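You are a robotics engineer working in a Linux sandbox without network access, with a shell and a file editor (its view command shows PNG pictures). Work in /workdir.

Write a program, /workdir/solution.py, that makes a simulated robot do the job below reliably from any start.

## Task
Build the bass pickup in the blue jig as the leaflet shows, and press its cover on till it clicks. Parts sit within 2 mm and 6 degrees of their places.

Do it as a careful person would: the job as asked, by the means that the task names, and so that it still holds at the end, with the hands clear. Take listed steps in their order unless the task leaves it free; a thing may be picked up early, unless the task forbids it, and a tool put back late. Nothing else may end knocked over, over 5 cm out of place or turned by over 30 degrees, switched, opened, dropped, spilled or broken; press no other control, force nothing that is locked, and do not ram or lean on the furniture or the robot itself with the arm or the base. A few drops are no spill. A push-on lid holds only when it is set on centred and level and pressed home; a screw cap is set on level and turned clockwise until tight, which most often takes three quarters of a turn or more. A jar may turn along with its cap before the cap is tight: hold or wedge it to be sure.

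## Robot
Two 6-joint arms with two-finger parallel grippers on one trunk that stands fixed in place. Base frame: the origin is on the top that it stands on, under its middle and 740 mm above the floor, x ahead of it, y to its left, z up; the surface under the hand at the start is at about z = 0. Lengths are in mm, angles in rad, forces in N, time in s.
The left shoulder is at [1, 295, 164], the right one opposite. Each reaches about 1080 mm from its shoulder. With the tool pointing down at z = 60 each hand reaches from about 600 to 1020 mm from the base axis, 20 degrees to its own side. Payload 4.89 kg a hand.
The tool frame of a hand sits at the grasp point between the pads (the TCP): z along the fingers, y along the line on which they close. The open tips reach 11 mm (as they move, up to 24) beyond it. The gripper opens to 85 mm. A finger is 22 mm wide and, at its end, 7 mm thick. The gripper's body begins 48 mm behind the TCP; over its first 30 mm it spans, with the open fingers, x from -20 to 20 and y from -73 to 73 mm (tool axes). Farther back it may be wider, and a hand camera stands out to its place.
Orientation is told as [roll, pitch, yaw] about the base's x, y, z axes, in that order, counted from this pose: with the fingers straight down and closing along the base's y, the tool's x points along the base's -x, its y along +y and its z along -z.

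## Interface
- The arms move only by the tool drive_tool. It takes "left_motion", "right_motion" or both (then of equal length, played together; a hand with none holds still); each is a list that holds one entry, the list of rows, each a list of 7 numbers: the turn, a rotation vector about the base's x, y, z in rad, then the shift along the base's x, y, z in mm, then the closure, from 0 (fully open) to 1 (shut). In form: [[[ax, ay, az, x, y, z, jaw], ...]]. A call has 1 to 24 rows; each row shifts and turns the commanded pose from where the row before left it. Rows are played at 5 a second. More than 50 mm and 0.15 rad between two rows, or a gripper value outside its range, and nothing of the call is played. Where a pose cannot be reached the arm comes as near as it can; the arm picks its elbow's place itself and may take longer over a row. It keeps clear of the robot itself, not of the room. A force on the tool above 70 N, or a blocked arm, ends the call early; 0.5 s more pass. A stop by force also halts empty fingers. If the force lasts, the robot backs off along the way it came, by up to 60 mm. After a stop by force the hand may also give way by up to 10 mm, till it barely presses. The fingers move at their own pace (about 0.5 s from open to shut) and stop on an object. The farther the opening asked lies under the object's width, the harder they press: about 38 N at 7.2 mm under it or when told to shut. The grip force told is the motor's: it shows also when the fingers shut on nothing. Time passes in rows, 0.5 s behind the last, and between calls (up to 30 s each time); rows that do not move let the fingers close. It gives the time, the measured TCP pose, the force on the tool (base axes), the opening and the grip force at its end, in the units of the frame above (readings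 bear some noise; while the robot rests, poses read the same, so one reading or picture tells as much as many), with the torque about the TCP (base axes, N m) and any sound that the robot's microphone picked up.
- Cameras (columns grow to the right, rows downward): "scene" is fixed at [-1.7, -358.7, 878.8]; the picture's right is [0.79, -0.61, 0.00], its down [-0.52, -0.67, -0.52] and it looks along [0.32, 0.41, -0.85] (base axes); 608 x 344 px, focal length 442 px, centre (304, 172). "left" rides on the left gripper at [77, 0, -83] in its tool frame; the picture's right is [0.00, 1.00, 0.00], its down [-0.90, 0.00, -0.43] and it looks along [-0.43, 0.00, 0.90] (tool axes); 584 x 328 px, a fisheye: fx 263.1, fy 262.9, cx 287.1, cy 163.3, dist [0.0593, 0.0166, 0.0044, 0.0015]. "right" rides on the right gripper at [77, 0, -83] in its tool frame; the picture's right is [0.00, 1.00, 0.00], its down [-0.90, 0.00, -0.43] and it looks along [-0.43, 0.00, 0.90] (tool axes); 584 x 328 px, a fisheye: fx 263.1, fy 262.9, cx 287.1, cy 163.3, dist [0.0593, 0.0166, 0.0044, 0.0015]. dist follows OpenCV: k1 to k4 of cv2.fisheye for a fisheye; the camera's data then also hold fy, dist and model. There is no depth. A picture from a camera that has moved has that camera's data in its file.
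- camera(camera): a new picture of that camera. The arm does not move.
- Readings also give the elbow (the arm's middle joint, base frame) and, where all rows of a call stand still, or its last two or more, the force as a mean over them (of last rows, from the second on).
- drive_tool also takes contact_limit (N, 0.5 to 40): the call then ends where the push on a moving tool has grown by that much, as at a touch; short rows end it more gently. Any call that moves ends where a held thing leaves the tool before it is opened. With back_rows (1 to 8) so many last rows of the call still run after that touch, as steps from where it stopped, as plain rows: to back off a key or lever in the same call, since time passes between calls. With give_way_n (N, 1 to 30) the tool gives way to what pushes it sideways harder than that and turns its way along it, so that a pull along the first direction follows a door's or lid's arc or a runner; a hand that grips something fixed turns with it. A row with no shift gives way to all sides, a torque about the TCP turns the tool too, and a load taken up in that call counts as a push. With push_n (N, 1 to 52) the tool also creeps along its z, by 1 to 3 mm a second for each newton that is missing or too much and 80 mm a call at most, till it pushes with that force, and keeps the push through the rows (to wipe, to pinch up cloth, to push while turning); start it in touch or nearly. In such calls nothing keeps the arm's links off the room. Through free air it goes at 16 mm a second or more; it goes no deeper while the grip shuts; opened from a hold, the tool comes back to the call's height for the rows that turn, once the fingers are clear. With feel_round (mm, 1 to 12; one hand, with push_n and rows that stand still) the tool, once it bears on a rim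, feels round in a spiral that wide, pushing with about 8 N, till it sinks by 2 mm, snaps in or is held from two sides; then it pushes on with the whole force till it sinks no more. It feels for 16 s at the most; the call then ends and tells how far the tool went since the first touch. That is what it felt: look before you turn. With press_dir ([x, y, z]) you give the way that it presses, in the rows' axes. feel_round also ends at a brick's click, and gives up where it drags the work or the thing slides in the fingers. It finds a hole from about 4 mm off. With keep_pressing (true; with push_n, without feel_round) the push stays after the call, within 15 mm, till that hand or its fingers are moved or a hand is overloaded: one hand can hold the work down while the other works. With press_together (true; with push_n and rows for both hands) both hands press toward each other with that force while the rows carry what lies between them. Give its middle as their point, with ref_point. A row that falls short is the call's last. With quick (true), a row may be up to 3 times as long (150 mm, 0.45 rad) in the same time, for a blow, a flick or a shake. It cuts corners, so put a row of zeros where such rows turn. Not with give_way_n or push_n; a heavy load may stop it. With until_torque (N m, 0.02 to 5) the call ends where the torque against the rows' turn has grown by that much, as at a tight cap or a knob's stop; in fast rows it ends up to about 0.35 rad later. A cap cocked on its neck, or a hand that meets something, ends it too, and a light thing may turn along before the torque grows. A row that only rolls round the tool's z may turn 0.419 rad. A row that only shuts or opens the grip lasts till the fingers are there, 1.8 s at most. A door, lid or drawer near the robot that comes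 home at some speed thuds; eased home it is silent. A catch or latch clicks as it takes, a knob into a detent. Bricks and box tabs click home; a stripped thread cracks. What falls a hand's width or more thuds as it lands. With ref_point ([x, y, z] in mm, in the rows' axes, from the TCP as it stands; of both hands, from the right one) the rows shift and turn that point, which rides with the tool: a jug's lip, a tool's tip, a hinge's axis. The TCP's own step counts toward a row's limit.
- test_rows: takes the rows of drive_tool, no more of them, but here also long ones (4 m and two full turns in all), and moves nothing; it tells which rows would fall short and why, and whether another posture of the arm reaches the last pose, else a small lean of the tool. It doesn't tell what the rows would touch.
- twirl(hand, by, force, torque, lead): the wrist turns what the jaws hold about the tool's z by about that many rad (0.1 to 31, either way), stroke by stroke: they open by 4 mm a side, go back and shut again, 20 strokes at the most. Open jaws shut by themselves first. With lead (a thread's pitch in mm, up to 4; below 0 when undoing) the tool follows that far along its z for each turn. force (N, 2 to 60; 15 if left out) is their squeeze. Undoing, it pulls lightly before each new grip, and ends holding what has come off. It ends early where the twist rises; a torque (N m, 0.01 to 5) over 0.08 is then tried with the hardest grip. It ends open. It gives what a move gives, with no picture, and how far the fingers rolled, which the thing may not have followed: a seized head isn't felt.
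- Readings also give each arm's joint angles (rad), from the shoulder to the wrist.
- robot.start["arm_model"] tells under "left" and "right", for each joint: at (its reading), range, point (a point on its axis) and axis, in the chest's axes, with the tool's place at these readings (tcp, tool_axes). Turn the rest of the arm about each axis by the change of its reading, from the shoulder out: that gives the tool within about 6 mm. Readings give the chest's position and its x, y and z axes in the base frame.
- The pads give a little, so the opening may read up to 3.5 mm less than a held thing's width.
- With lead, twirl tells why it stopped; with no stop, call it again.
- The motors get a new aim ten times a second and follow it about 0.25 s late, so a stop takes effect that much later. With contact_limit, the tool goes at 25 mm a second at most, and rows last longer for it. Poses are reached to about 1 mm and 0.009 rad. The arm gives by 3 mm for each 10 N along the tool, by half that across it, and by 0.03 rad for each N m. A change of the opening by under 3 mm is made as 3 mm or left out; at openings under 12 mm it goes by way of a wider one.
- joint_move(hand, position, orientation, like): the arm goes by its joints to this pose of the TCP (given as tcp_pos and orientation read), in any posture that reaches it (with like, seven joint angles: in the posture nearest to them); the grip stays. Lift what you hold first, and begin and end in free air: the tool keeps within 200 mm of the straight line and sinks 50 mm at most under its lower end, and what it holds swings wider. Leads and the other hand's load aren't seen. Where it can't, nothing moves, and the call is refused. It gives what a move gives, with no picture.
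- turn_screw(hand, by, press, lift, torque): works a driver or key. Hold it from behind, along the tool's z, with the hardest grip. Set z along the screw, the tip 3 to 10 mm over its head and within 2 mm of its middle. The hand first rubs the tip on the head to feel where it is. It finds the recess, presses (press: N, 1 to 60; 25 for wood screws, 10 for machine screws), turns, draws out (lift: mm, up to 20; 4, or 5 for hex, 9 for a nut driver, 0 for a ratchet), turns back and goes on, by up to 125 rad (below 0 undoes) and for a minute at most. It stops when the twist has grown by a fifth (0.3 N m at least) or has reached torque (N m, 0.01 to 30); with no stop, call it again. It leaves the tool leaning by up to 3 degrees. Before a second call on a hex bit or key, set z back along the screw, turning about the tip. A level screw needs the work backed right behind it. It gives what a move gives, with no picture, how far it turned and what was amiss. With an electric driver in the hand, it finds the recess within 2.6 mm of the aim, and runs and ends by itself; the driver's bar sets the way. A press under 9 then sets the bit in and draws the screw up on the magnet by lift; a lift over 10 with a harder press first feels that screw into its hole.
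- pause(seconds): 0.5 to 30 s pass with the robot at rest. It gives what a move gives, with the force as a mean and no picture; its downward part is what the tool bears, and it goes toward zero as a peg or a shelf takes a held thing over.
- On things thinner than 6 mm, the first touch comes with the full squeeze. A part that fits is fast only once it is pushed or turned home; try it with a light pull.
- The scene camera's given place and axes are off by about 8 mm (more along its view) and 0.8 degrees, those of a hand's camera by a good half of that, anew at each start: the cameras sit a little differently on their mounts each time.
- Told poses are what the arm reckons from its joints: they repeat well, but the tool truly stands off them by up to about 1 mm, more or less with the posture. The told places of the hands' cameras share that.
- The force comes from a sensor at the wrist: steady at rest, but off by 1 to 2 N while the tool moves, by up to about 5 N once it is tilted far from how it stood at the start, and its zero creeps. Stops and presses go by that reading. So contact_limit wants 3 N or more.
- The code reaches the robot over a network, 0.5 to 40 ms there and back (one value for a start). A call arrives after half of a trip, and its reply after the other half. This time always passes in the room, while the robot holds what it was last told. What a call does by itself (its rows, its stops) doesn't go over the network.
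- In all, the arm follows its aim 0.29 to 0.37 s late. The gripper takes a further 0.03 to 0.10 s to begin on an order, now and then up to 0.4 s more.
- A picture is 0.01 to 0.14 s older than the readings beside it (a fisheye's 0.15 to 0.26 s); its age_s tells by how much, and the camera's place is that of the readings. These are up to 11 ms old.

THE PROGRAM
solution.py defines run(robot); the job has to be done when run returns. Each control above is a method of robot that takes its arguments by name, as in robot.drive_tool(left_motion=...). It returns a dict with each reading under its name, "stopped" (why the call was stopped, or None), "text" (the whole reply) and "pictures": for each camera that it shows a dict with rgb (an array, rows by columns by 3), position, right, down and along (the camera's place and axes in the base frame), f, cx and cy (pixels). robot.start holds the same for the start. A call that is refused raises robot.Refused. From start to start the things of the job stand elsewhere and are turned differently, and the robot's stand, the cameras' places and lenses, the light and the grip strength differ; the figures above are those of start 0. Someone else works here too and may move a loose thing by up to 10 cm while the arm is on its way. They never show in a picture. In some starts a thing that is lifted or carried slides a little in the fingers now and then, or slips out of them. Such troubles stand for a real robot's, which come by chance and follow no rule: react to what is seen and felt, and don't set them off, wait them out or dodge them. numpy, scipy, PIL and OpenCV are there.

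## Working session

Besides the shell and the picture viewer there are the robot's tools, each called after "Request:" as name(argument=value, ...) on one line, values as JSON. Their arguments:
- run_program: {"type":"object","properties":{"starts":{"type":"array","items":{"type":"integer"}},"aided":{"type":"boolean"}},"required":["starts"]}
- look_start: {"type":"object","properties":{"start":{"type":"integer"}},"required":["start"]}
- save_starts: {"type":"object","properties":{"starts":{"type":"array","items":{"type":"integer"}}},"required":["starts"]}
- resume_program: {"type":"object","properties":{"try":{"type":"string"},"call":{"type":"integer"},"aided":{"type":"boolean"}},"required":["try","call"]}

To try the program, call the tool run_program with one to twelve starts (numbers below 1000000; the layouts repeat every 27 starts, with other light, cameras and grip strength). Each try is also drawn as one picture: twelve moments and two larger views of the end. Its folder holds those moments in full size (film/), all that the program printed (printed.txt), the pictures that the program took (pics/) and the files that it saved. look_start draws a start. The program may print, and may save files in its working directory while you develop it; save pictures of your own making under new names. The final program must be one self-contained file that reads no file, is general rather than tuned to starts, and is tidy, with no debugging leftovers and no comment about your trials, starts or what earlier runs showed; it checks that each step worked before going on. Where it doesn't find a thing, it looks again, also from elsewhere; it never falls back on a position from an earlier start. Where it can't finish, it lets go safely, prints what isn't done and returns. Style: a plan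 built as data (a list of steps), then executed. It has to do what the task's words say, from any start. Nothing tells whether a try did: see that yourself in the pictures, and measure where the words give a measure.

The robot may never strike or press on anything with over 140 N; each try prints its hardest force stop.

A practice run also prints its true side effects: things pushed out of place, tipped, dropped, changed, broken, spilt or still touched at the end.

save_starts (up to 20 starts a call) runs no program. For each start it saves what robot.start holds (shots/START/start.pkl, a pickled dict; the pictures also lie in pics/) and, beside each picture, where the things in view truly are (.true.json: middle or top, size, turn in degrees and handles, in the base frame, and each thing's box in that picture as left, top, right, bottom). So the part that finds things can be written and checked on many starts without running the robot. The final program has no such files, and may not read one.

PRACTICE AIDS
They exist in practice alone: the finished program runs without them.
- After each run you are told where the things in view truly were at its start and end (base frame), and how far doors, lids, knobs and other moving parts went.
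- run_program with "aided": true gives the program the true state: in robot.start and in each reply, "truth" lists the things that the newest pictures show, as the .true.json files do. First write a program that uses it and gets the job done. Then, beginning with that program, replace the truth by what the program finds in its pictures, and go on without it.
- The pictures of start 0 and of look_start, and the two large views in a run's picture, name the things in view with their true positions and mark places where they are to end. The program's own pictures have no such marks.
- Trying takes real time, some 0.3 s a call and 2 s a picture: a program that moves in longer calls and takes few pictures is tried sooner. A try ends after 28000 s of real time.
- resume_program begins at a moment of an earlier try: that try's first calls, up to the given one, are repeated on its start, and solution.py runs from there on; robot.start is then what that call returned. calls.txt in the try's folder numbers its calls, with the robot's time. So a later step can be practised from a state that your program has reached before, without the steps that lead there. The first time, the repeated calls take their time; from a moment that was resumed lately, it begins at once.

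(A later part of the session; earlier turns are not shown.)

```bash
cd /workdir; cat runs/031_start201/log.txt | head -40; cat runs/031_start201/printed.txt | head; cat src/3_motion.py
```

```text
DROP {17: 1.9, 1: 5.6, 10: 4.2}
   #1 l n12 d [-226.4  138.1  216.8]  -> [314.7 285.2 499.4] [-2 -4  0] F [ 0.2  0.5 -0.6] w 85.2  ['head pan, tilt: [-0.154, 1.08]']
   #2 r n15 d [-218.4    0.   -44. ]  -> [ 652.4 -417.   308.7] [   2 -337   -2] F [-1.   0.1 -0.6] w 85.2 stopped in row 6 (right hand): the arm was blocked; the commanded pose is now the measured one ['the right wrist leant on something, up to 44 N', 'head pan, tilt: [-0.154, 1.08]', 'stops so far: 1']
!! Stopped: the right arm could not come out from under the shelf
!! Not done: baseplate, far spacer, near spacer, far magnet, near magnet, far coil, near coil, far pole piece 1, far pole piece 2, far pole piece 3, far pole piece 4, far pole piece 5, near pole piece 1, near pole piece 2, near pole piece 3, near pole piece 4, near pole piece 5, cover
   #3 r n15 d [-337.4  132.2  191.3]  -> [ 629.3 -407.4  306.2] [   4 -302   -2] F [-0.3  0.  -0.9] w 85.2 stopped in row 4 (right hand): the arm was blocked (hand on something outside); the commanded pose is now the measured one ['the right wrist leant on something, up to 49 N', 'head pan, tilt: [-0.154, 1.08]', 'stops so far: 2']
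END calls 3 cpu 0 MB 104
Stopped: the right arm could not come out from under the shelf
Not done: baseplate, far spacer, near spacer, far magnet, near magnet, far coil, near coil, far pole piece 1, far pole piece 2, far pole piece 3, far pole piece 4, far pole piece 5, near pole piece 1, near pole piece 2, near pole piece 3, near pole piece 4, near pole piece 5, cover
# ---------------------------------------------------------------- moving the arms

JAW_SPAN = 85.0
ELBOW_MOST = 2.70       # folded farther, an arm meets its own shoulder
WRIST_HIGH = 260.0      # from the TCP to the middle of the wrist
WORK_HIGH = 215.0       # up to this height of the TCP, a wrist passes under the shelf
UNSEEN_TOP = 42.0       # loose parts that were not noticed stay below this


class Arm:
    """One arm: its joints, its camera, where it was last told to be and what it holds."""

    def __init__(self, name, start):
        self.name = name
        model = start["arm_model"][name]
        chest = frame(*start["chest position"])
        chest[:3, :3] = np.array(start["chest axes"]).T
        joints = [k for k, axis in enumerate(model["axis"]) if any(axis)]
        self.rest, self.range = np.array(model["at"])[joints], np.array(model["range"])[joints]
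        self.range[2, 1] = min(self.range[2, 1], ELBOW_MOST + 0.05)
        self.points = apply(chest, np.array(model["point"])[joints])
        self.axes = unit(np.array(model["axis"])[joints]) @ chest[:3, :3].T
        self.rest_hand = frame(*model["tcp"])
        self.rest_hand[:3, :3] = Rotation.from_matrix(np.array(model["tool_axes"]).T * [-1, 1, -1]).as_matrix()
        self.rest_hand = chest @ self.rest_hand
        self.aim = np.r_[start[name + "_tcp_pos"], start[name + "_orientation"]]
        self.opening = JAW_SPAN
        self.camera = inv(frame(*self.aim)) @ camera_frame(start["pictures"][name])
        self.tint, self.pictures = tint_of(start["pictures"][name]), 1
        self.mount, self.calibrated, self.parked = np.eye(4), False, False
        self.held, self.span = None, 0.0        # what it holds, and how wide that is
        self.grip = self.taken = np.eye(4)      # the held thing in the hand's frame: now and as taken
        self.middle = 0.0       # where along the hand's y its camera sees the pads meet

    def forward(self, angles):
        """The joints' points and axes, and the hand's frame."""
        turns = Rotation.from_rotvec(self.axes * (angles - self.rest)[:, None]).as_matrix()
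        turn, offset, points, axes = np.eye(3), np.zeros(3), [], []
        for point, axis, own in zip(self.points, self.axes, turns):
            points.append(turn @ point + offset)
            axes.append(turn @ axis)
            turn = turn @ own
            offset = points[-1] - turn @ point
        hand = np.eye(4)
        hand[:3, :3], hand[:3, 3] = turn, offset
        return np.array(points), np.array(axes), hand @ self.rest_hand

    def solve(self, pose):
        """The joint angles for a pose, with its yaw taken as it is wound; None if out of range."""
        goal, angles = frame(*pose), self.rest.copy()
        wrist, rest_wrist = (spot(hand, (0, 0, WRIST_HIGH)) - self.points[0] for hand in (goal, self.rest_hand))
        swing = wrap(np.arctan2(wrist[1], wrist[0]) - np.arctan2(rest_wrist[1], rest_wrist[0]))
        angles[0] += swing * self.axes[0, 2]
        angles[-1] += (pose[5] - yaw_of(self.rest_hand) - swing) * self.axes[-1, 2]
        for _ in range(25):
            points, axes, hand = self.forward(angles)
            turn = Rotation.from_matrix(goal[:3, :3] @ hand[:3, :3].T).as_rotvec()
            error = np.r_[goal[:3, 3] - hand[:3, 3], 200 * turn]
            if norm(error) < 1:
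                return angles if self.leeway(angles) > 0.05 else None
            rows = np.hstack([np.cross(axes, hand[:3, 3] - points), 200 * axes]).T
            change = np.linalg.solve(rows.T @ rows + 100 * np.eye(6), rows.T @ error)
            angles = angles + change / max(1, abs(change).max() / 0.4)
        return None

    def leeway(self, angles):
        """How far the joints are from their ends, and the elbow and wrist from lying straight."""
        return min((angles - self.range[:, 0]).min(), (self.range[:, 1] - angles).min(),
                   angles[2] - 0.3, abs(np.sin(angles[4])) - 0.25)

    def links(self, angles):
        """Points along the forearm and the wrist, which are some 60 mm thick round them."""
        points, axes, hand = self.forward(angles)
        elbow, first, second, third = points[2:]
        chain = [elbow, first, second, second + axes[4] * ((third - second) @ axes[4]), spot(hand, (0, 0, 190))]
        return np.vstack([np.linspace(a, b, 6) for a, b in zip(chain, chain[1:])])

    def skin(self, opening):
        """Points on the hand and on what it holds, in the hand's frame."""
        held = [apply(self.grip, skin(self.held.shape.boxes, 8))] if self.held else []
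        return np.vstack([hand_skin(opening)] + held)


def between(first, second, step, turn):
    """Poses from the first (left out) to the second, no farther apart than a step and a turn."""
    change = second - first
    count = max(1, int(np.ceil(max(norm(change[:3]) / step, abs(change[3:]).sum() / turn))))
    return [first + change * k / count for k in range(1, count + 1)]


def rows_through(poses, opening):
    rows = []
    for first, second in zip(poses, poses[1:]):
        turn = Rotation.from_euler("xyz", second[3:]) * Rotation.from_euler("xyz", first[3:]).inv()
        turn = turn.as_rotvec() * (abs(second[3:] - first[3:]).max() > 1e-9)
        rows.append([*map(float, turn), *map(float, second[:3] - first[:3]), 1 - float(opening) / JAW_SPAN])
    return rows


class Rig:
    """The robot, and the room as far as it is known: plans ways through it and drives them."""

    def __init__(self, robot):
        self.robot, self.reading = robot, robot.start
        self.arms = {name: Arm(name, robot.start) for name in ("right", "left")}
        self.bench = self.leaflet = None
        self.body = [Thing(TRUNK, np.eye(4))] + [Thing(ARM_FOOT, frame(*arm.points[0, :2])) for arm in self.arms.values()]
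        self.room, self.cloth, self.loose = [], [], []
        self.clicked = False

    def set_bench(self, place):
        self.bench, self.leaflet = Thing(TRAYS, place), Thing(LEAFLET, place @ LEAFLET_FRAME)
        self.room = [self.bench, self.leaflet, Thing(FURNITURE, place), Thing(BENCH_TOP, place)]

    def obstacles(self, *but):
        held = [arm.held for arm in self.arms.values()]
        things = self.room + self.body + self.cloth + self.loose
        return [thing for thing in things if thing not in but and thing not in held]

    def pose(self, arm, near=None):
        """The pose that an arm last told, its yaw wound like that of its aim or of another pose near by."""
        told = frame(*self.reading[arm.name + "_tcp_pos"], *self.reading[arm.name + "_orientation"])
        return pose_of(told, (arm.aim if near is None else near)[5])

    def force(self, arm):
        return np.array(self.reading[arm.name + "_contact_force"])

    def width(self, arm):
        return self.reading[arm.name + "_width"]

    def drive(self, arm, *goals, step=45.0, turn=0.14, opening=None, settle=0, **options):
        """Go straight from goal to goal. Tells whether the way was gone to its end."""
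        arm.opening = arm.opening if opening is None else float(np.clip(opening, 0, JAW_SPAN))
        arm.parked = False
        poses = [arm.aim]
        for goal in goals:
            poses += between(poses[-1], np.array(goal, float), step, turn)
        poses += [poses[-1]] * settle
        while len(poses) > 1:
            part, poses = poses[:25], poses[24:]
            self.reading = self.robot.drive_tool(**{arm.name + "_motion": [rows_through(part, arm.opening)]},
                                                 **options)
            self.clicked |= bool(re.search("heard:.*(snap|click)", self.reading["text"]))
            reached, stopped = self.pose(arm, part[len(part) // 2]), self.reading["stopped"] or ""
            if arm.held:
                arm.held.frame = frame(*reached) @ arm.grip
                if "left the tool" in stopped or self.width(arm) < arm.opening + 2:
                    arm.aim, name, arm.held = reached, arm.held.shape.name, None
                    raise Trouble(f"the {name} slipped out of the fingers")
            if "row's line" in stopped:
                dense = np.vstack([np.linspace(a, b, 200) for a, b in zip(part, part[1:])])
                arm.aim = dense[norm((dense - reached) * [1, 1, 1, 50, 50, 50], axis=1).argmin()]
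                return False
            if stopped or "out of reach" in self.reading["text"] or "push_n" in options:
                arm.aim = reached
                return False
            arm.aim = part[-1].copy()
            if norm(self.force(arm)) < 2:
                arm.aim += 0.3 * (reached - part[-1])
        return True

    def creep(self, arm, *goals, force=4.0, step=1.5, settle=1):
        """Go slowly from goal to goal. Tells whether the hand met no such force."""
        return self.drive(arm, *goals, step=step, contact_limit=force, settle=settle)

    def set_opening(self, arm, opening):
        self.drive(arm, arm.aim, opening=opening)

    def look(self, arm):
        """Take a picture. Where the camera is told to ride on the hand is averaged over all of them."""
        picture = self.robot.camera(camera=arm.name)["pictures"][arm.name]
        arm.pictures += 1
        change = step_between(frame(*self.pose(arm)) @ arm.camera, camera_frame(picture))
        arm.camera = arm.camera @ nudge(change / arm.pictures)
        return View(picture, arm, self.width(arm))

    def clearance(self, points, poses, things):
        return gaps(np.vstack([apply(frame(*pose), points) for pose in poses]), things).min()

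    def reaches(self, arm, pose):
        """Whether the joints allow a pose with the forearm and wrist clear of the room."""
        angles = arm.solve(pose)
        return angles is not None and gaps(arm.links(angles), self.room, 80.0).min() > 68

    def short_rows(self, arm, poses):
        """The rows of a way that the robot itself finds out of reach, counted back from the last."""
        rows = rows_through([arm.aim] + list(poses), arm.opening)
        try:
            text = self.robot.test_rows(**{arm.name + "_motion": [rows]})["text"]
        except self.robot.Refused:
            return [len(rows)]
        listed = re.search(r"short: row ([\d, ]+)", text)
        return [len(rows) - int(row) for row in re.findall(r"\d+", listed[1])] if listed else [len(rows)] * ("short" in text)

    def route(self, arm, goal, opening, then=()):
        """A free way to a goal: up, across (if need be by the middle of the bench) and down."""
        points, things = arm.skin(max(opening, self.width(arm))), self.obstacles()
        if not all(self.reaches(arm, pose) for pose in (goal, *then)):
            return None
        middle = (arm.aim + goal) / 2
        hub = np.r_[self.bench.position[0] + 10, middle[1], 0, 0, 0, middle[5]]
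        for height, vias in itertools.product((0, 95, 130, 170, WORK_HIGH), ([], [hub])):
            ends = [np.r_[pose[:2], max(pose[2], height), pose[3:]] for pose in (arm.aim, goal)]
            level = ends[:1] + [raised(via, (ends[0][2] + ends[1][2]) / 2) for via in vias] + ends[1:]
            across = [pose for a, b in zip(level, level[1:]) for pose in between(a, b, 25, 0.2)]
            lowest = min(apply(frame(*pose), points)[:, 2].min() for pose in ends + across)
            if lowest < UNSEEN_TOP or self.clearance(points, across, things) < 10:
                continue
            if self.clearance(arm.skin(opening), between(ends[1], goal, 15, 1), things) < 1:
                return None
            if not all(self.reaches(arm, pose) for pose in across[::2]):
                continue
            way = [pose for pose, before in zip(level + [goal], [arm.aim] + level) if norm(pose - before) > 1e-6] or [goal]
            poses = [arm.aim] + way + list(then)
            short = self.short_rows(arm, [pose for a, b in zip(poses, poses[1:]) for pose in between(a, b, 200, 0.7)])
            if not short:
                return way
            if min(short) <= len(then):
                return None
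        return None

    def travel(self, arm, goal, opening=None, then=()):
        """Go to a goal by a free way, if there is one that also allows the poses after it."""
        opening = arm.opening if opening is None else opening
        self.park(next(other for other in self.arms.values() if other is not arm))
        if arm.aim[2] > WORK_HIGH + 80:
            self.drive(arm, np.r_[arm.aim[:2], WORK_HIGH, arm.aim[3:]])
        way = self.route(arm, goal, self.width(arm) if arm.held else opening, then)
        if way is None:
            return False
        if not self.drive(arm, *way, opening=opening, step=35 if arm.held else 48, settle=2):
            raise Trouble(f"the {arm.name} arm was stopped on its way")
        return True

    def come_forward(self, arm, bench):
        """Take a hand out from under the shelf. The wrist leads at the height that it has, so that the
        fingers rise over the leaflet if they are behind it."""
        x, y, z, *_, yaw = arm.aim
        middle = 300 if bench is None else bench[0, 3]
        swing = [(x, y, max(z, 260) + WRIST_HIGH * (1 - np.cos(lean)), 0, -lean, yaw) for lean in (0.2, 0.45, 0.7)]
        if x > middle + 170 and not self.drive(arm, *swing, (middle + 60, y, 250, 0, 0, yaw), step=35, turn=0.1):
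            raise Trouble(f"the {arm.name} arm could not come out from under the shelf")

    def park(self, arm):
        """Lift an arm high up before its own shoulder, where the other one can pass under it."""
        if arm.parked:
            return
        base = arm.points[0]
        goal = np.array([base[0] + 255, base[1] - 135 * np.sign(base[1]), 500, 0, 0, 0])
        near = np.r_[goal[:2], max(arm.aim[2], WORK_HIGH), goal[3:]]
        way = self.route(arm, near, self.width(arm)) if self.room and arm.aim[2] < WORK_HIGH else None
        if not self.drive(arm, *(way or [np.r_[arm.aim[:2], near[2], arm.aim[3:]], near]), goal):
            raise Trouble(f"the {arm.name} arm could not be parked")
        arm.parked = True

    def windings(self, arm, place):
        """The poses of a hand's frame, one for each way to wind the wrist to it."""
        pose = pose_of(place)
        return [pose + [0, 0, 0, 0, 0, turns * 2 * np.pi] for turns in (-1, 0, 1)
                if abs(pose[5] + turns * 2 * np.pi) < 4.7]

    def face(self, arm, point, distance, yaw, pitch):
        """Bring a point into the free part of the camera's picture, as nearly in the way asked as
        the room allows. Tells whether it allows any way."""
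        choices = sorted(itertools.product(np.arange(-4, 5) * np.pi / 4, (0, -0.25, 0.3, -0.55, 0.6), (1, 1.25, 1.6)),
                         key=lambda c: 0.5 * abs(c[0]) + 2 * abs(c[1]) + 2.5 * (c[2] - 1))
        opening = arm.opening if arm.held else JAW_SPAN
        points = arm.skin(opening)
        for turn, lean, farther in choices:
            place = frame(*point, pitch=pitch + lean, yaw=yaw + turn)
            place = place @ frame(*(-arm.camera[:3, 3] - distance * farther * np.array([0.247, 0, -0.969])))
            for pose in sorted(self.windings(arm, place), key=lambda p: abs(p[5] - arm.aim[5])):
                if self.clearance(points, [pose], self.obstacles()) > 12 and self.travel(arm, pose, opening):
                    return True
        return False
```

```bash
cd /workdir; cat src/7_job.py; cat src/8_plan.py
```

```text
# ---------------------------------------------------------------- handling the parts

LONGEST_DROP = 7.6      # a part is let go no higher over its seat than this
SNAP_FORCE = 36.0
SQUEEZE = 8.0           # how far under a part's width the fingers are told to go
MAGNET_SQUEEZE = 4.6    # less, so that they do not keep a magnet that has rolled onto its side
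ATTEMPTS = 14
CLOTH_MARGIN = 18.0
TOPPLING = 0.95         # let go at this roll, a flat part falls onto its underside
# Parts whose bevels let the hand feel them in, if they are held up this high over their seats.
FELT_IN = {POLE: 8.0, COVER: 5.2}
TAMP_OPENINGS = {SPACER: 10.0, COVER: 38.0}
# How far a part may be from where it is thought to be, along and about its own axes.
IN_THE_HAND = (1.0, 0.4, 0.5, 0.005, 0.008, 0.006)
POLE_IN_HAND = (2.0, 0.25, 0.4, 0.005, 0.03, 1e-4)
SLID_IN_HAND = (3.0, 0.3, 2.0, 0.005, 0.08, 0.005)
# How far the grip on a part that was put down may stray from the one intended.
STRAYS = np.vstack([sign * np.diag([15, 15, 0, 0, 0, 0.15])[[0, 1, 5]] for sign in SIDES])
# Where to try, along and across the seat, as long as a flat part bears on a rim.
TRIES = [(0, 0), (0, 0), (0.8, 0), (-0.8, 0), (0, 0.7), (0, -0.7), (1.6, 0), (-1.6, 0)]


class Job(Scout):
    """Moves the parts into the jig."""

    def __init__(self, robot):
        super().__init__(robot)
        self.failed = []        # the hand's frames in grasps that came to nothing
        self.part = None        # the part at work, until it is known to rest somewhere

    # ------------------------------------------------ taking

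    def go_to_grasp(self, thing):
        """Bring a hand over a thing for the best grasp in reach. Tells that grasp, or None."""
        rig = self.rig
        grasps = [grasp._replace(cost=grasp.cost + 15 * self.failures(grasp) + self.cloth_risk(grasp))
                  for grasp in roomy_grasps(thing, rig.obstacles(thing))]
        for arm in rig.arms.values():
            choices = [(grasp.cost + 0.3 * abs(pose[5] - arm.aim[5]), grasp, pose)
                       for grasp in grasps for pose in rig.windings(arm, grasp.hand)]
            for _, grasp, pose in sorted(choices, key=lambda choice: choice[0]):
                if rig.reaches(arm, pose) and rig.reaches(arm, backed(pose, HOVER)):
                    self.use(arm)
                    if rig.travel(arm, backed(pose, HOVER), grasp.opening, then=[pose, raised(pose, 40)]):
                        return grasp
        return None

    def drag_free(self, shape):
        """Slide a thing round which the fingers have no room to a freer place, pressing on its top."""
        rig, points = self.rig, hand_skin(0.0)
        bearings = [yaw_of(thing.frame) + k * np.pi / 4 for thing in (rig.bench, self.built["jig"]) for k in range(8)]
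        for thing, arm in itertools.product(self.stock(shape), rig.arms.values()):
            others = rig.obstacles(thing)
            poses = [pose for hand in touches(thing) for pose in rig.windings(arm, hand) if rig.reaches(arm, pose)]
            ways = itertools.islice(ways_out(thing, others, bearings), 12 if poses else 0)
            drags = ((way, pose, pose + np.r_[way, 0, 0, 0]) for way in ways for pose in poses)
            free = (drag for drag in drags if rig.clearance(points, [drag[1], *between(*drag[1:], 8, 1)], others) > 1.5)
            for way, pose, goal in itertools.islice(free, 8):
                self.use(arm)
                if rig.travel(arm, raised(pose, 30), 0.0, then=[pose, goal]):
                    return self.drag(thing, way)

    def drag(self, thing, way):
        """Lower the finger tips onto a thing, draw it along a way and see where it ends."""
        rig, arm = self.rig, self.arm
        rig.creep(arm, raised(arm.aim, -22), step=5)
        if not rig.creep(arm, raised(arm.aim, -12), force=5, step=1):
            rig.drive(arm, raised(arm.aim, -1.8))
            rig.creep(arm, arm.aim + np.r_[way, 0, 0, 0], force=15, step=4)
        rig.drive(arm, raised(arm.aim, 8), raised(arm.aim, 40), step=8)
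        self.relocate(thing, thing.position + way)

    def failures(self, grasp):
        """How often a grasp much like this one has failed."""
        changes = [step_between(grasp.hand, hand @ turn) for hand in self.failed for turn in HALF_TURNS]
        return sum(norm(change[:3]) < 5 and norm(change[3:]) < 0.15 for change in changes)

    def cloth_risk(self, grasp):
        """By how much the hand would come too near to the cloth, whose shape is only roughly known."""
        return CLOTH_MARGIN - gaps(apply(grasp.hand, hand_skin(grasp.opening)), self.rig.cloth, CLOTH_MARGIN).min()

    def feel_top(self, thing, pose):
        """Touch a thing's top with the shut finger tips. Tells by how much it lies nearer to the hand
        than the pictures showed."""
        rig, arm = self.rig, self.arm
        top = backed(pose, thing.shape.face[0, 2] + tip_reach(0) - spot(inv(thing.frame), pose[:3])[2])
        rig.drive(arm, backed(top, 12), opening=0, settle=2)
        rig.creep(arm, backed(top, 3), force=5, step=3)
        touched = not rig.creep(arm, backed(top, -2.5), force=3, step=0.4)
        nearer = spot(inv(frame(*top)), rig.pose(arm)[:3])[2]
        rig.drive(arm, backed(top, 12), step=5)
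        return nearer if touched and -2.5 < nearer < 9 else 0.0

    def take(self, thing, grasp):
        """Look once more, go down to a thing, grip it and lift it."""
        rig, arm, before, name = self.rig, self.arm, thing.frame, thing.shape.name
        self.failed.append(grasp.hand)
        if not self.confirm(thing):
            raise Trouble(f"the {name} is no longer where it was")
        change = frame(*(thing.position - before[:3, 3])) if thing.shape is POLE else thing.frame @ inv(before)
        pose = pose_of(change @ grasp.hand @ frame(y=-arm.middle), arm.aim[5])
        if thing.shape is MAGNET:
            nearer = self.feel_top(thing, pose)
            pose, thing.frame = backed(pose, nearer), thing.frame @ frame(z=nearer)
            rig.set_opening(arm, grasp.opening)
        else:
            rig.drive(arm, backed(pose, 25))
        if rig.creep(arm, backed(pose, 7), force=5, step=5) and not rig.creep(arm, pose):
            rig.creep(arm, np.r_[pose[:2], arm.aim[2], pose[3:]])
        if norm(rig.pose(arm)[:3] - pose[:3]) > 2.4:
            rig.drive(arm, backed(arm.aim, 25), step=8)
            raise Trouble(f"the hand met something before it got to the {name}")
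        rig.set_opening(arm, grasp.width - (MAGNET_SQUEEZE if thing.shape is MAGNET else SQUEEZE))
        if not max(grasp.width - 4, arm.opening + 2) < rig.width(arm) < grasp.width + 1.5:
            rig.set_opening(arm, grasp.opening)
            raise Trouble(f"the fingers missed the {name}")
        self.hold(thing, grasp.width)
        self.failed.pop()
        rig.drive(arm, raised(arm.aim, 8), step=3)
        rig.drive(arm, raised(arm.aim, 32), step=12)

    def hold(self, thing, width):
        """Note that the hand holds a thing: the pads bring it to their middle and square to them."""
        arm = self.arm
        grip = inv(frame(*self.rig.pose(arm))) @ thing.frame
        if thing.shape is POLE or abs(grip[2, 1]) < 0.7:
            pitch = np.arctan2(grip[0, 2], grip[2, 2]) if thing.shape is POLE else np.arctan2(-grip[2, 0], grip[0, 0])
            turn = {"roll": np.pi / 2} if width == POLE_LONG else {"pitch": wrap(pitch, np.pi)}
            grip, thing.shape = frame(grip[0, 3], arm.middle, grip[2, 3], **turn), thing.shape.kind
        arm.held, arm.span, thing.views = thing, width, []
        arm.grip = arm.taken = grip

    def release(self):
        rig, arm = self.rig, self.arm
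        pressing = max(rig.force(arm)[2] - 1, 0)
        if pressing > 2:
            rig.drive(arm, raised(arm.aim, pressing / 3.3), step=1.5)
        arm.held = None
        rig.drive(arm, arm.aim, opening=arm.span + 8, settle=1)
        rig.drive(arm, backed(arm.aim, 12), step=4)
        rig.drive(arm, raised(arm.aim, 18))

    def way_to_rest(self):
        """How to put the held thing on the bench: a pole piece upright if the grip allows, a part
        that is held on its side so that it topples onto its underside. Tells the frames of the thing
        and of the hand, and of the hand as it will take the thing again."""
        arm, shape = self.arm, self.arm.held.shape
        if shape is not POLE:
            roll = 0 if shape is shape.kind else np.sign(arm.grip[2, 1]) * TOPPLING
            rest = frame(z=width_of(shape) / 2 * abs(np.sin(roll)), roll=roll)
            return rest, rest @ inv(arm.grip), frame(z=shape.face[0, 2] + 16)
        (x, _, z), axis = arm.grip[:3, 3], arm.grip[:3, 2]
        if arm.span != POLE_LONG and foot_room(x, z + POLE_REACH, np.arctan2(axis[0], axis[2])) > 1.5:
            standing = frame(z=POLE_LONG / 2)
            return standing, standing @ inv(arm.grip), frame(z=POLE_LONG - 5 + POLE_REACH)
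        lying = frame(z=POLE_RADIUS, yaw=np.pi / 2 * (arm.span == POLE_LONG))
        low = -z + POLE_LONG / 2 * abs(axis[2]) + POLE_RADIUS * norm(axis[:2])
        return (lying @ frame(pitch=np.pi / 2), frame(x=-x, z=max(low, POLE_REACH)),
                lying @ frame(pitch=STEEPEST) @ frame(x=-5, z=POLE_REACH + 3))

    def set_down(self):
        """Put what the hand holds on a free place of the bench, where it is easy to take again."""
        rig, arm, thing = self.rig, self.arm, self.arm.held
        rest, hand, again = self.way_to_rest()
        others = [other for other in rig.obstacles() if other.shape is not BENCH_TOP]
        outline, points = apply(rest, skin(thing.shape.boxes, 10)), hand_skin(arm.span + 12)
        spots = apply(rig.bench.frame, [(x, y, 0) for x in range(-200, 120, 25) for y in range(-210, 211, 30)])
        places = [frame(*place[:2], yaw=yaw_of(rig.bench.frame) + turn * np.pi / 4) for place in spots[gaps(spots, others, 40.0) > 24]
                  if all(norm(place - mishap) > 20 for mishap in self.mishaps) for turn in range(8)]
        choices = [(norm(pose[:2] - arm.aim[:2]) + norm(place[:3, 3] - rig.bench.position) + 30 * abs(pose[5] - arm.aim[5]),
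                    pose, place) for place in places for pose in rig.windings(arm, place @ hand)]
        for _, pose, place in sorted(choices, key=lambda choice: choice[0]):
            next_grip = pose_of(place @ again, pose[5])
            poses = [pose, raised(pose, 48), backed(next_grip, HOVER), next_grip]
            if (gaps(apply(place, outline), others).min() > 18 and rig.clearance(points, poses, others) > 6
                    and all(rig.reaches(arm, each + stray) for each in poses[2:] for stray in STRAYS)
                    and rig.travel(arm, raised(pose, 48), then=poses)):
                rig.creep(arm, raised(pose, 6), step=6)
                rig.creep(arm, raised(pose, -4), force=3, step=0.7)
                thing.frame = frame(*(rig.pose(arm) - pose)[:2]) @ place @ rest
                return self.release()
        rig.creep(arm, raised(arm.aim, -arm.aim[2]), force=3, step=3)
        self.release()

    # ------------------------------------------------ placing

    def seat_of(self, step):
        return self.built[step.host].frame @ frame(*step.offset)

    def seat_poses(self, step):
        """The poses in which the hand would hold its part in its seat, the nearest first."""
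        arm, seat = self.arm, self.seat_of(step)
        poses = [pose for turn in HALF_TURNS for pose in self.rig.windings(arm, seat @ turn @ inv(arm.grip))]
        return sorted(poses, key=lambda pose: abs(pose[5] - arm.aim[5]))

    def lowest(self, pose):
        """How near to such a pose the hand may go before a finger would touch what is built."""
        points = swept_tips(self.arm.span, self.arm.span + 8)
        return next(height for height in np.arange(0, 99, 0.5)
                    if self.rig.clearance(points, [raised(pose, height)], self.built.values()) > 0.7)

    def headroom(self, step):
        """How high over its seat a part passes everything that is built."""
        top = max(thing.position[2] + thing.shape.high[2] for thing in self.built.values())
        return top - self.seat_of(step)[2, 3] - step.shape.low[2]

    def hovers(self, step, seated):
        """Where to stop and look before going down to a pose. A pole piece stops over the jig's bare
        margin, against whose blue its outline shows; a part that would hide the jig stops beside it."""
        jig, seat = self.built["jig"].frame, self.seat_of(step)[:3, 3]
        ahead, side = np.sign([frame(*seated)[:3, 0] @ jig[:3, 0], spot(inv(jig), seat)[1]])
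        if step.shape is POLE:
            stops = [spot(jig, (-45 * ahead, 41 * side, 0))]
        elif step.shape in (PLATE, COVER):
            stops = sorted(apply(jig, [(0, 84 * side, 0) for side in SIDES]), key=lambda stop: norm(stop - self.arm.aim[:3]))
        else:
            stops = []
        return [seated + np.r_[(stop - seat)[:2], self.headroom(step) + 22, 0, 0, 0] for stop in (*stops, seat)]

    def go_over_seat(self, step):
        """Carry the part to the jig. Tells whether the grip on it allows to seat it."""
        rig, arm = self.rig, self.arm
        points, others = hand_skin(arm.span + 8), rig.obstacles(*self.built.values())
        poses = [pose for pose in self.seat_poses(step) if rig.reaches(arm, pose) and self.lowest(pose) < LONGEST_DROP
                 and rig.clearance(points, [pose, raised(pose, 30)], others) > 2]
        return any(rig.travel(arm, hover, then=[raised(pose, 20), pose]) for pose in poses for hover in self.hovers(step, pose))

    def gauge_pole(self):
        """Fit the outline of the pole piece in the hand to a new picture, which is returned."""
        arm, view = self.arm, self.look()
        outline = Thing(POLE_OUTLINE, view.hand @ arm.grip)
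        shifts = np.arange(-4, 4.1, 0.25)
        frames = np.array([view.hand @ frame(x=x) @ arm.grip for x in shifts])
        merits = support(outline, frames, [view], [], 0.7) * np.exp(-0.5 * (shifts / 5) ** 2)
        outline.frame = frames[merits.argmax()]
        fit([outline], [view], POLE_IN_HAND, reaches=(1.5, 1.25, 1.25))
        arm.held.frame, arm.grip = outline.frame, inv(view.hand) @ outline.frame
        return view

    def watch_grip(self):
        """Fit the flat part in the hand to a new picture, which is returned. If it seems to have slid,
        it is sought anew with the help of a second picture that has another background."""
        arm, view = self.arm, self.look()
        held = arm.held
        held.frame = view.hand @ arm.grip
        fit([held], [view], IN_THE_HAND, expected=view.hand @ arm.taken)
        arm.grip = inv(view.hand) @ held.frame
        if agreement([held], [view]) > 0.62:
            arm.middle += 0.3 * (arm.grip[1, 3] - arm.middle)
            return view
        self.rig.drive(arm, raised(arm.aim, 18), arm.aim + [9, 9, 18, 0, 0, 0], settle=2)
        earlier, view = copy.copy(view), self.look()
        earlier.told, earlier.fingers = view.told, view.fingers
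        held.frame = view.hand @ arm.grip
        slid = Thing(held.shape, held.frame)
        home_in(slid, [earlier, view], SLID_IN_HAND, rounds=5)
        fit([slid], [earlier, view], SLID_IN_HAND, expected=held.frame)
        self.slide = (agreement([held], [earlier, view]), agreement([slid], [earlier, view]), inv(view.hand) @ slid.frame)
        if agreement([slid], [earlier, view]) > agreement([held], [earlier, view]) + 0.15:
            held.frame = slid.frame
            arm.grip = arm.taken = inv(view.hand) @ slid.frame
        return view

    def sight(self, step, view, play=0.4):
        """Fit the jig and the host of a step's part to a picture. Tells whether the jig is still there."""
        if not self.refit(view, play):
            return False
        if play and step.host != "jig":
            fit([self.built[step.host]], [view], 0.75 * play * IN_ITS_PLAY, self.screens())
        return True

    def insert(self, step, aside):
        """Lower the part into its seat as far as the fingers may go. Tells whether it went in."""
        rig, arm = self.rig, self.arm
        seated = self.seat_poses(step)[0]
        seated[:3] += self.seat_of(step)[:3, :2] @ aside
        lowest = max(self.lowest(seated) - 1, -1.0)
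        above = raised(seated, max(arm.aim[2] - seated[2], step.entry + 4))
        rig.creep(arm, above, raised(seated, step.entry + 4), force=10, step=2, settle=0)
        if rig.creep(arm, raised(seated, step.entry + 2.5), step=0.5):
            rig.creep(arm, raised(seated, step.entry - 2), force=5, step=0.4)
        for force in (5, 8, 11):
            height = rig.pose(arm)[2] - seated[2]
            if height < max(lowest, 0) + 1.5:
                break
            if force == 8 and height > FELT_IN.get(step.shape, np.inf):
                rig.drive(arm, arm.aim, settle=2, push_n=7, feel_round=3.5, press_dir=[0, 0, -1])
            rig.creep(arm, np.r_[arm.aim[:2], seated[2] + lowest, arm.aim[3:]], force=force, step=1)
        return rig.pose(arm)[2] < seated[2] + min(max(step.entry - 1.3, lowest + 0.5), LONGEST_DROP)

    def snap(self):
        """Press the cover down till it clicks."""
        self.rig.creep(self.arm, raised(self.arm.aim, -16), force=SNAP_FORCE)

    def tamp(self, step):
        """Press a part home with the finger tips, rubbing it round if it stands a little proud of its
        seat. Tells whether it ends at the right height."""
        rig, arm, shape = self.rig, self.arm, step.shape
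        opening = TAMP_OPENINGS.get(shape, 0.0)
        hand = self.seat_of(step) @ frame(z=shape.face[0, 2] + tip_reach(opening))
        flush = min((pose for turn in HALF_TURNS for pose in rig.windings(arm, hand @ turn)),
                    key=lambda pose: abs(pose[5] - arm.aim[5]))
        rig.drive(arm, raised(flush, max(arm.aim[2] - flush[2], 24)), opening=opening, settle=2)
        rig.creep(arm, raised(flush, 10), force=5, step=5)
        self.felt = []
        for radius in (0, 1.5, 3):
            if radius:
                circle = np.c_[ring(0, 0, 0, radius, 12)[:, :3], np.zeros((12, 3))]
                rig.drive(arm, *(arm.aim + circle), arm.aim, step=0.7, push_n=4)
            rig.creep(arm, np.r_[arm.aim[:2], flush[2] - 4, arm.aim[3:]], force=10, step=1.5)
            if shape is COVER and rig.pose(arm)[2] < flush[2] + 4:
                self.snap()
            proud = rig.pose(arm)[2] - flush[2]
            self.felt.append(proud)
            if not 1.6 < proud < 12:
                break
        rig.drive(arm, raised(arm.aim, 8), raised(arm.aim, 26), step=9)
        return abs(proud) < 1.6

    def looks_seated(self, step, thing):
        """Whether a new picture shows a part down in its seat."""
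        self.rig.drive(self.arm, raised(self.arm.aim, 20), opening=JAW_SPAN, settle=2)
        view, others = self.look(), self.screens(thing)
        thing.frame = self.seat_of(step)
        self.refit(view, 1.0)
        seat = thing.frame = self.seat_of(step)
        if thing.shape is POLE:
            heights = np.arange(-2, 12, 0.5)
            merits = pole_merit(np.array([seat @ frame(z=z) for z in heights]), [view], [], 0.7)
            self.note = (merits.max(), heights[merits.argmax()])
            return merits.max() > 0.1 and heights[merits.argmax()] < 1.8
        if thing.shape is not MAGNET:
            fit([thing], [view], IN_ITS_PLAY, others)
        self.note = agreement([thing], [view], others, 1.75)
        return self.note > 0.4 and (thing.shape is not MAGNET or has_its_colour(thing, [view], others))

    def check_seat(self, step, thing):
        """Whether a part that has been let go sits right, to the eye and to the touch."""
        if step.shape is POLE or (step.shape is COVER and self.rig.clicked):
            return self.looks_seated(step, thing) or self.tamp(step)
        return self.tamp(step) and self.looks_seated(step, thing)

    def place(self, step):
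        """Seat the part that hangs over the jig, and let it go."""
        rig, arm, is_pole = self.rig, self.arm, step.shape is POLE
        watch = self.gauge_pole if is_pole else self.watch_grip
        if not self.sight(step, watch()):
            self.follow_jig()
            if not (self.go_over_seat(step) and self.sight(step, watch())):
                raise Trouble("the jig has been moved out of reach")
        rig.drive(arm, raised(self.seat_poses(step)[0], self.headroom(step) + 14), step=15)
        for aside in TRIES[:1] if is_pole else TRIES:
            rig.creep(arm, raised(self.seat_poses(step)[0], step.entry + 6), force=6, step=5, settle=2)
            self.sight(step, self.look() if is_pole else watch(), 0 if step.shape is COVER else 0.4)
            if self.insert(step, aside):
                rig.clicked = False
                if step.shape is COVER:
                    self.snap()
                return self.release()
        raise Trouble(f"the {step.shape.name} did not go in")

    # ------------------------------------------------ one step of the plan

    def fetch(self, step):
        """Bring a hand over a part for a step: first one that lies on the jig, else the handiest.
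        Tells the part and the grasp."""
        def trouble(thing):
            on_jig = gaps(thing.position[None], [self.built["jig"]])[0] < 30 and thing.position[2] > 20
            return norm(thing.position - self.seat_of(step)[:3, 3]) + 500 * tilt_of(thing.frame) - 2000 * on_jig

        for remedy in (None, self.review, *[self.drag_free] * 3):
            if remedy:
                remedy(step.shape)
            for thing in sorted(self.stock(step.shape), key=trouble):
                grasp = self.go_to_grasp(thing) if self.mishaps_at(thing) < 4 else None
                if grasp:
                    return thing, grasp
        raise Stuck(f"there is no {step.shape.name} that a hand can take")

    def attempt(self, step):
        """Take a part and seat it, or put it down for a better grip. Tells whether it is seated."""
        thing, grasp = self.fetch(step)
        self.part = thing
        self.take(thing, grasp)
        if not (grasp.direct and self.go_over_seat(step)):
            self.set_down()
            self.part = None
            if tilt_of(thing.frame) > 0.05 and not (thing.shape is POLE and self.inspect(thing) > FAINT_POLE):
                self.relocate(thing, thing.position)
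            return False
        self.place(step)
        if not self.check_seat(step, thing):
            raise Trouble(f"the {step.shape.name} is not in its seat")
        return True

    def recover(self, step):
        """After a mishap, put the part down or find where it is. Tells whether that is in its seat."""
        rig, arm, thing = self.rig, self.arm, self.part
        point = thing.position
        rig.drive(arm, raised(arm.aim, 25), step=10)
        if arm.held:
            self.set_down()
            self.part = None
            return False
        if norm(point[:2] - self.seat_of(step)[:2, 3]) < 20 and self.tamp(step):
            if self.looks_seated(step, thing) or step.shape is POLE:
                return True
        self.part = None
        self.mishaps.append(point)
        self.relocate(thing, point)
        return False

    def build(self, step):
        """Fetch a part, put it in its seat and check it there; after a mishap, try again."""
        for _ in range(ATTEMPTS):
            try:
                if (self.part and self.recover(step)) or self.attempt(step):
                    self.built[step.name], self.part = self.part, None
                    return
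            except Trouble as trouble:
                print(f"{step.name}: {trouble}")
        raise Stuck(f"the {step.name} could not be fitted")

    def withdraw(self):
        """Put down whatever is still held and take the hand clear of the work."""
        rig, arm = self.rig, self.arm
        if arm.held:
            with contextlib.suppress(Trouble):
                rig.drive(arm, raised(arm.aim, 25), step=10)
                self.set_down()
        with contextlib.suppress(Trouble):
            rig.park(arm)
# ---------------------------------------------------------------- the plan

# A part's seat lies at an offset from its host; `entry` tells how far over it the two first meet.
Step = namedtuple("Step", "name shape host offset entry")
ROWS = {"far": ROW_Y, "near": -ROW_Y}
COIL_FOOT = PLATE_THICK + SPACER_THICK

PLAN = [
    Step("baseplate", PLATE, "jig", (0, 0, PLATE_SEAT), 6.0),
    *[Step(f"{row} spacer", SPACER, "baseplate", (0, y, PLATE_THICK), PIN_TOP - PLATE_THICK) for row, y in ROWS.items()],
    *[Step(f"{row} magnet", MAGNET, f"{row} spacer", (0, 0, 0), SPACER_THICK) for row in ROWS],
    *[Step(f"{row} coil", COIL, "baseplate", (0, y, COIL_FOOT), PIN_TOP - COIL_FOOT) for row, y in ROWS.items()],
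    *[Step(f"{row} pole piece {k + 1}", POLE, f"{row} coil", (x, 0, POLE_LONG / 2), COIL_THICK + 1)
      for row in ROWS for k, x in enumerate(POLE_XS)],
    Step("cover", COVER, "baseplate", (0, 0, PLATE_THICK), 6.8),
]


def run(robot):
    job = Job(robot)
    try:
        job.survey()
        for step in PLAN:
            job.build(step)
    except (Trouble, Stuck, robot.Refused) as reason:
        print(f"Stopped: {reason}")
    finally:
        undone = [step.name for step in PLAN if step.name not in job.built]
        print("Not done: " + ", ".join(undone) if undone else "The pickup is built and its cover is on.")
        job.withdraw()
```

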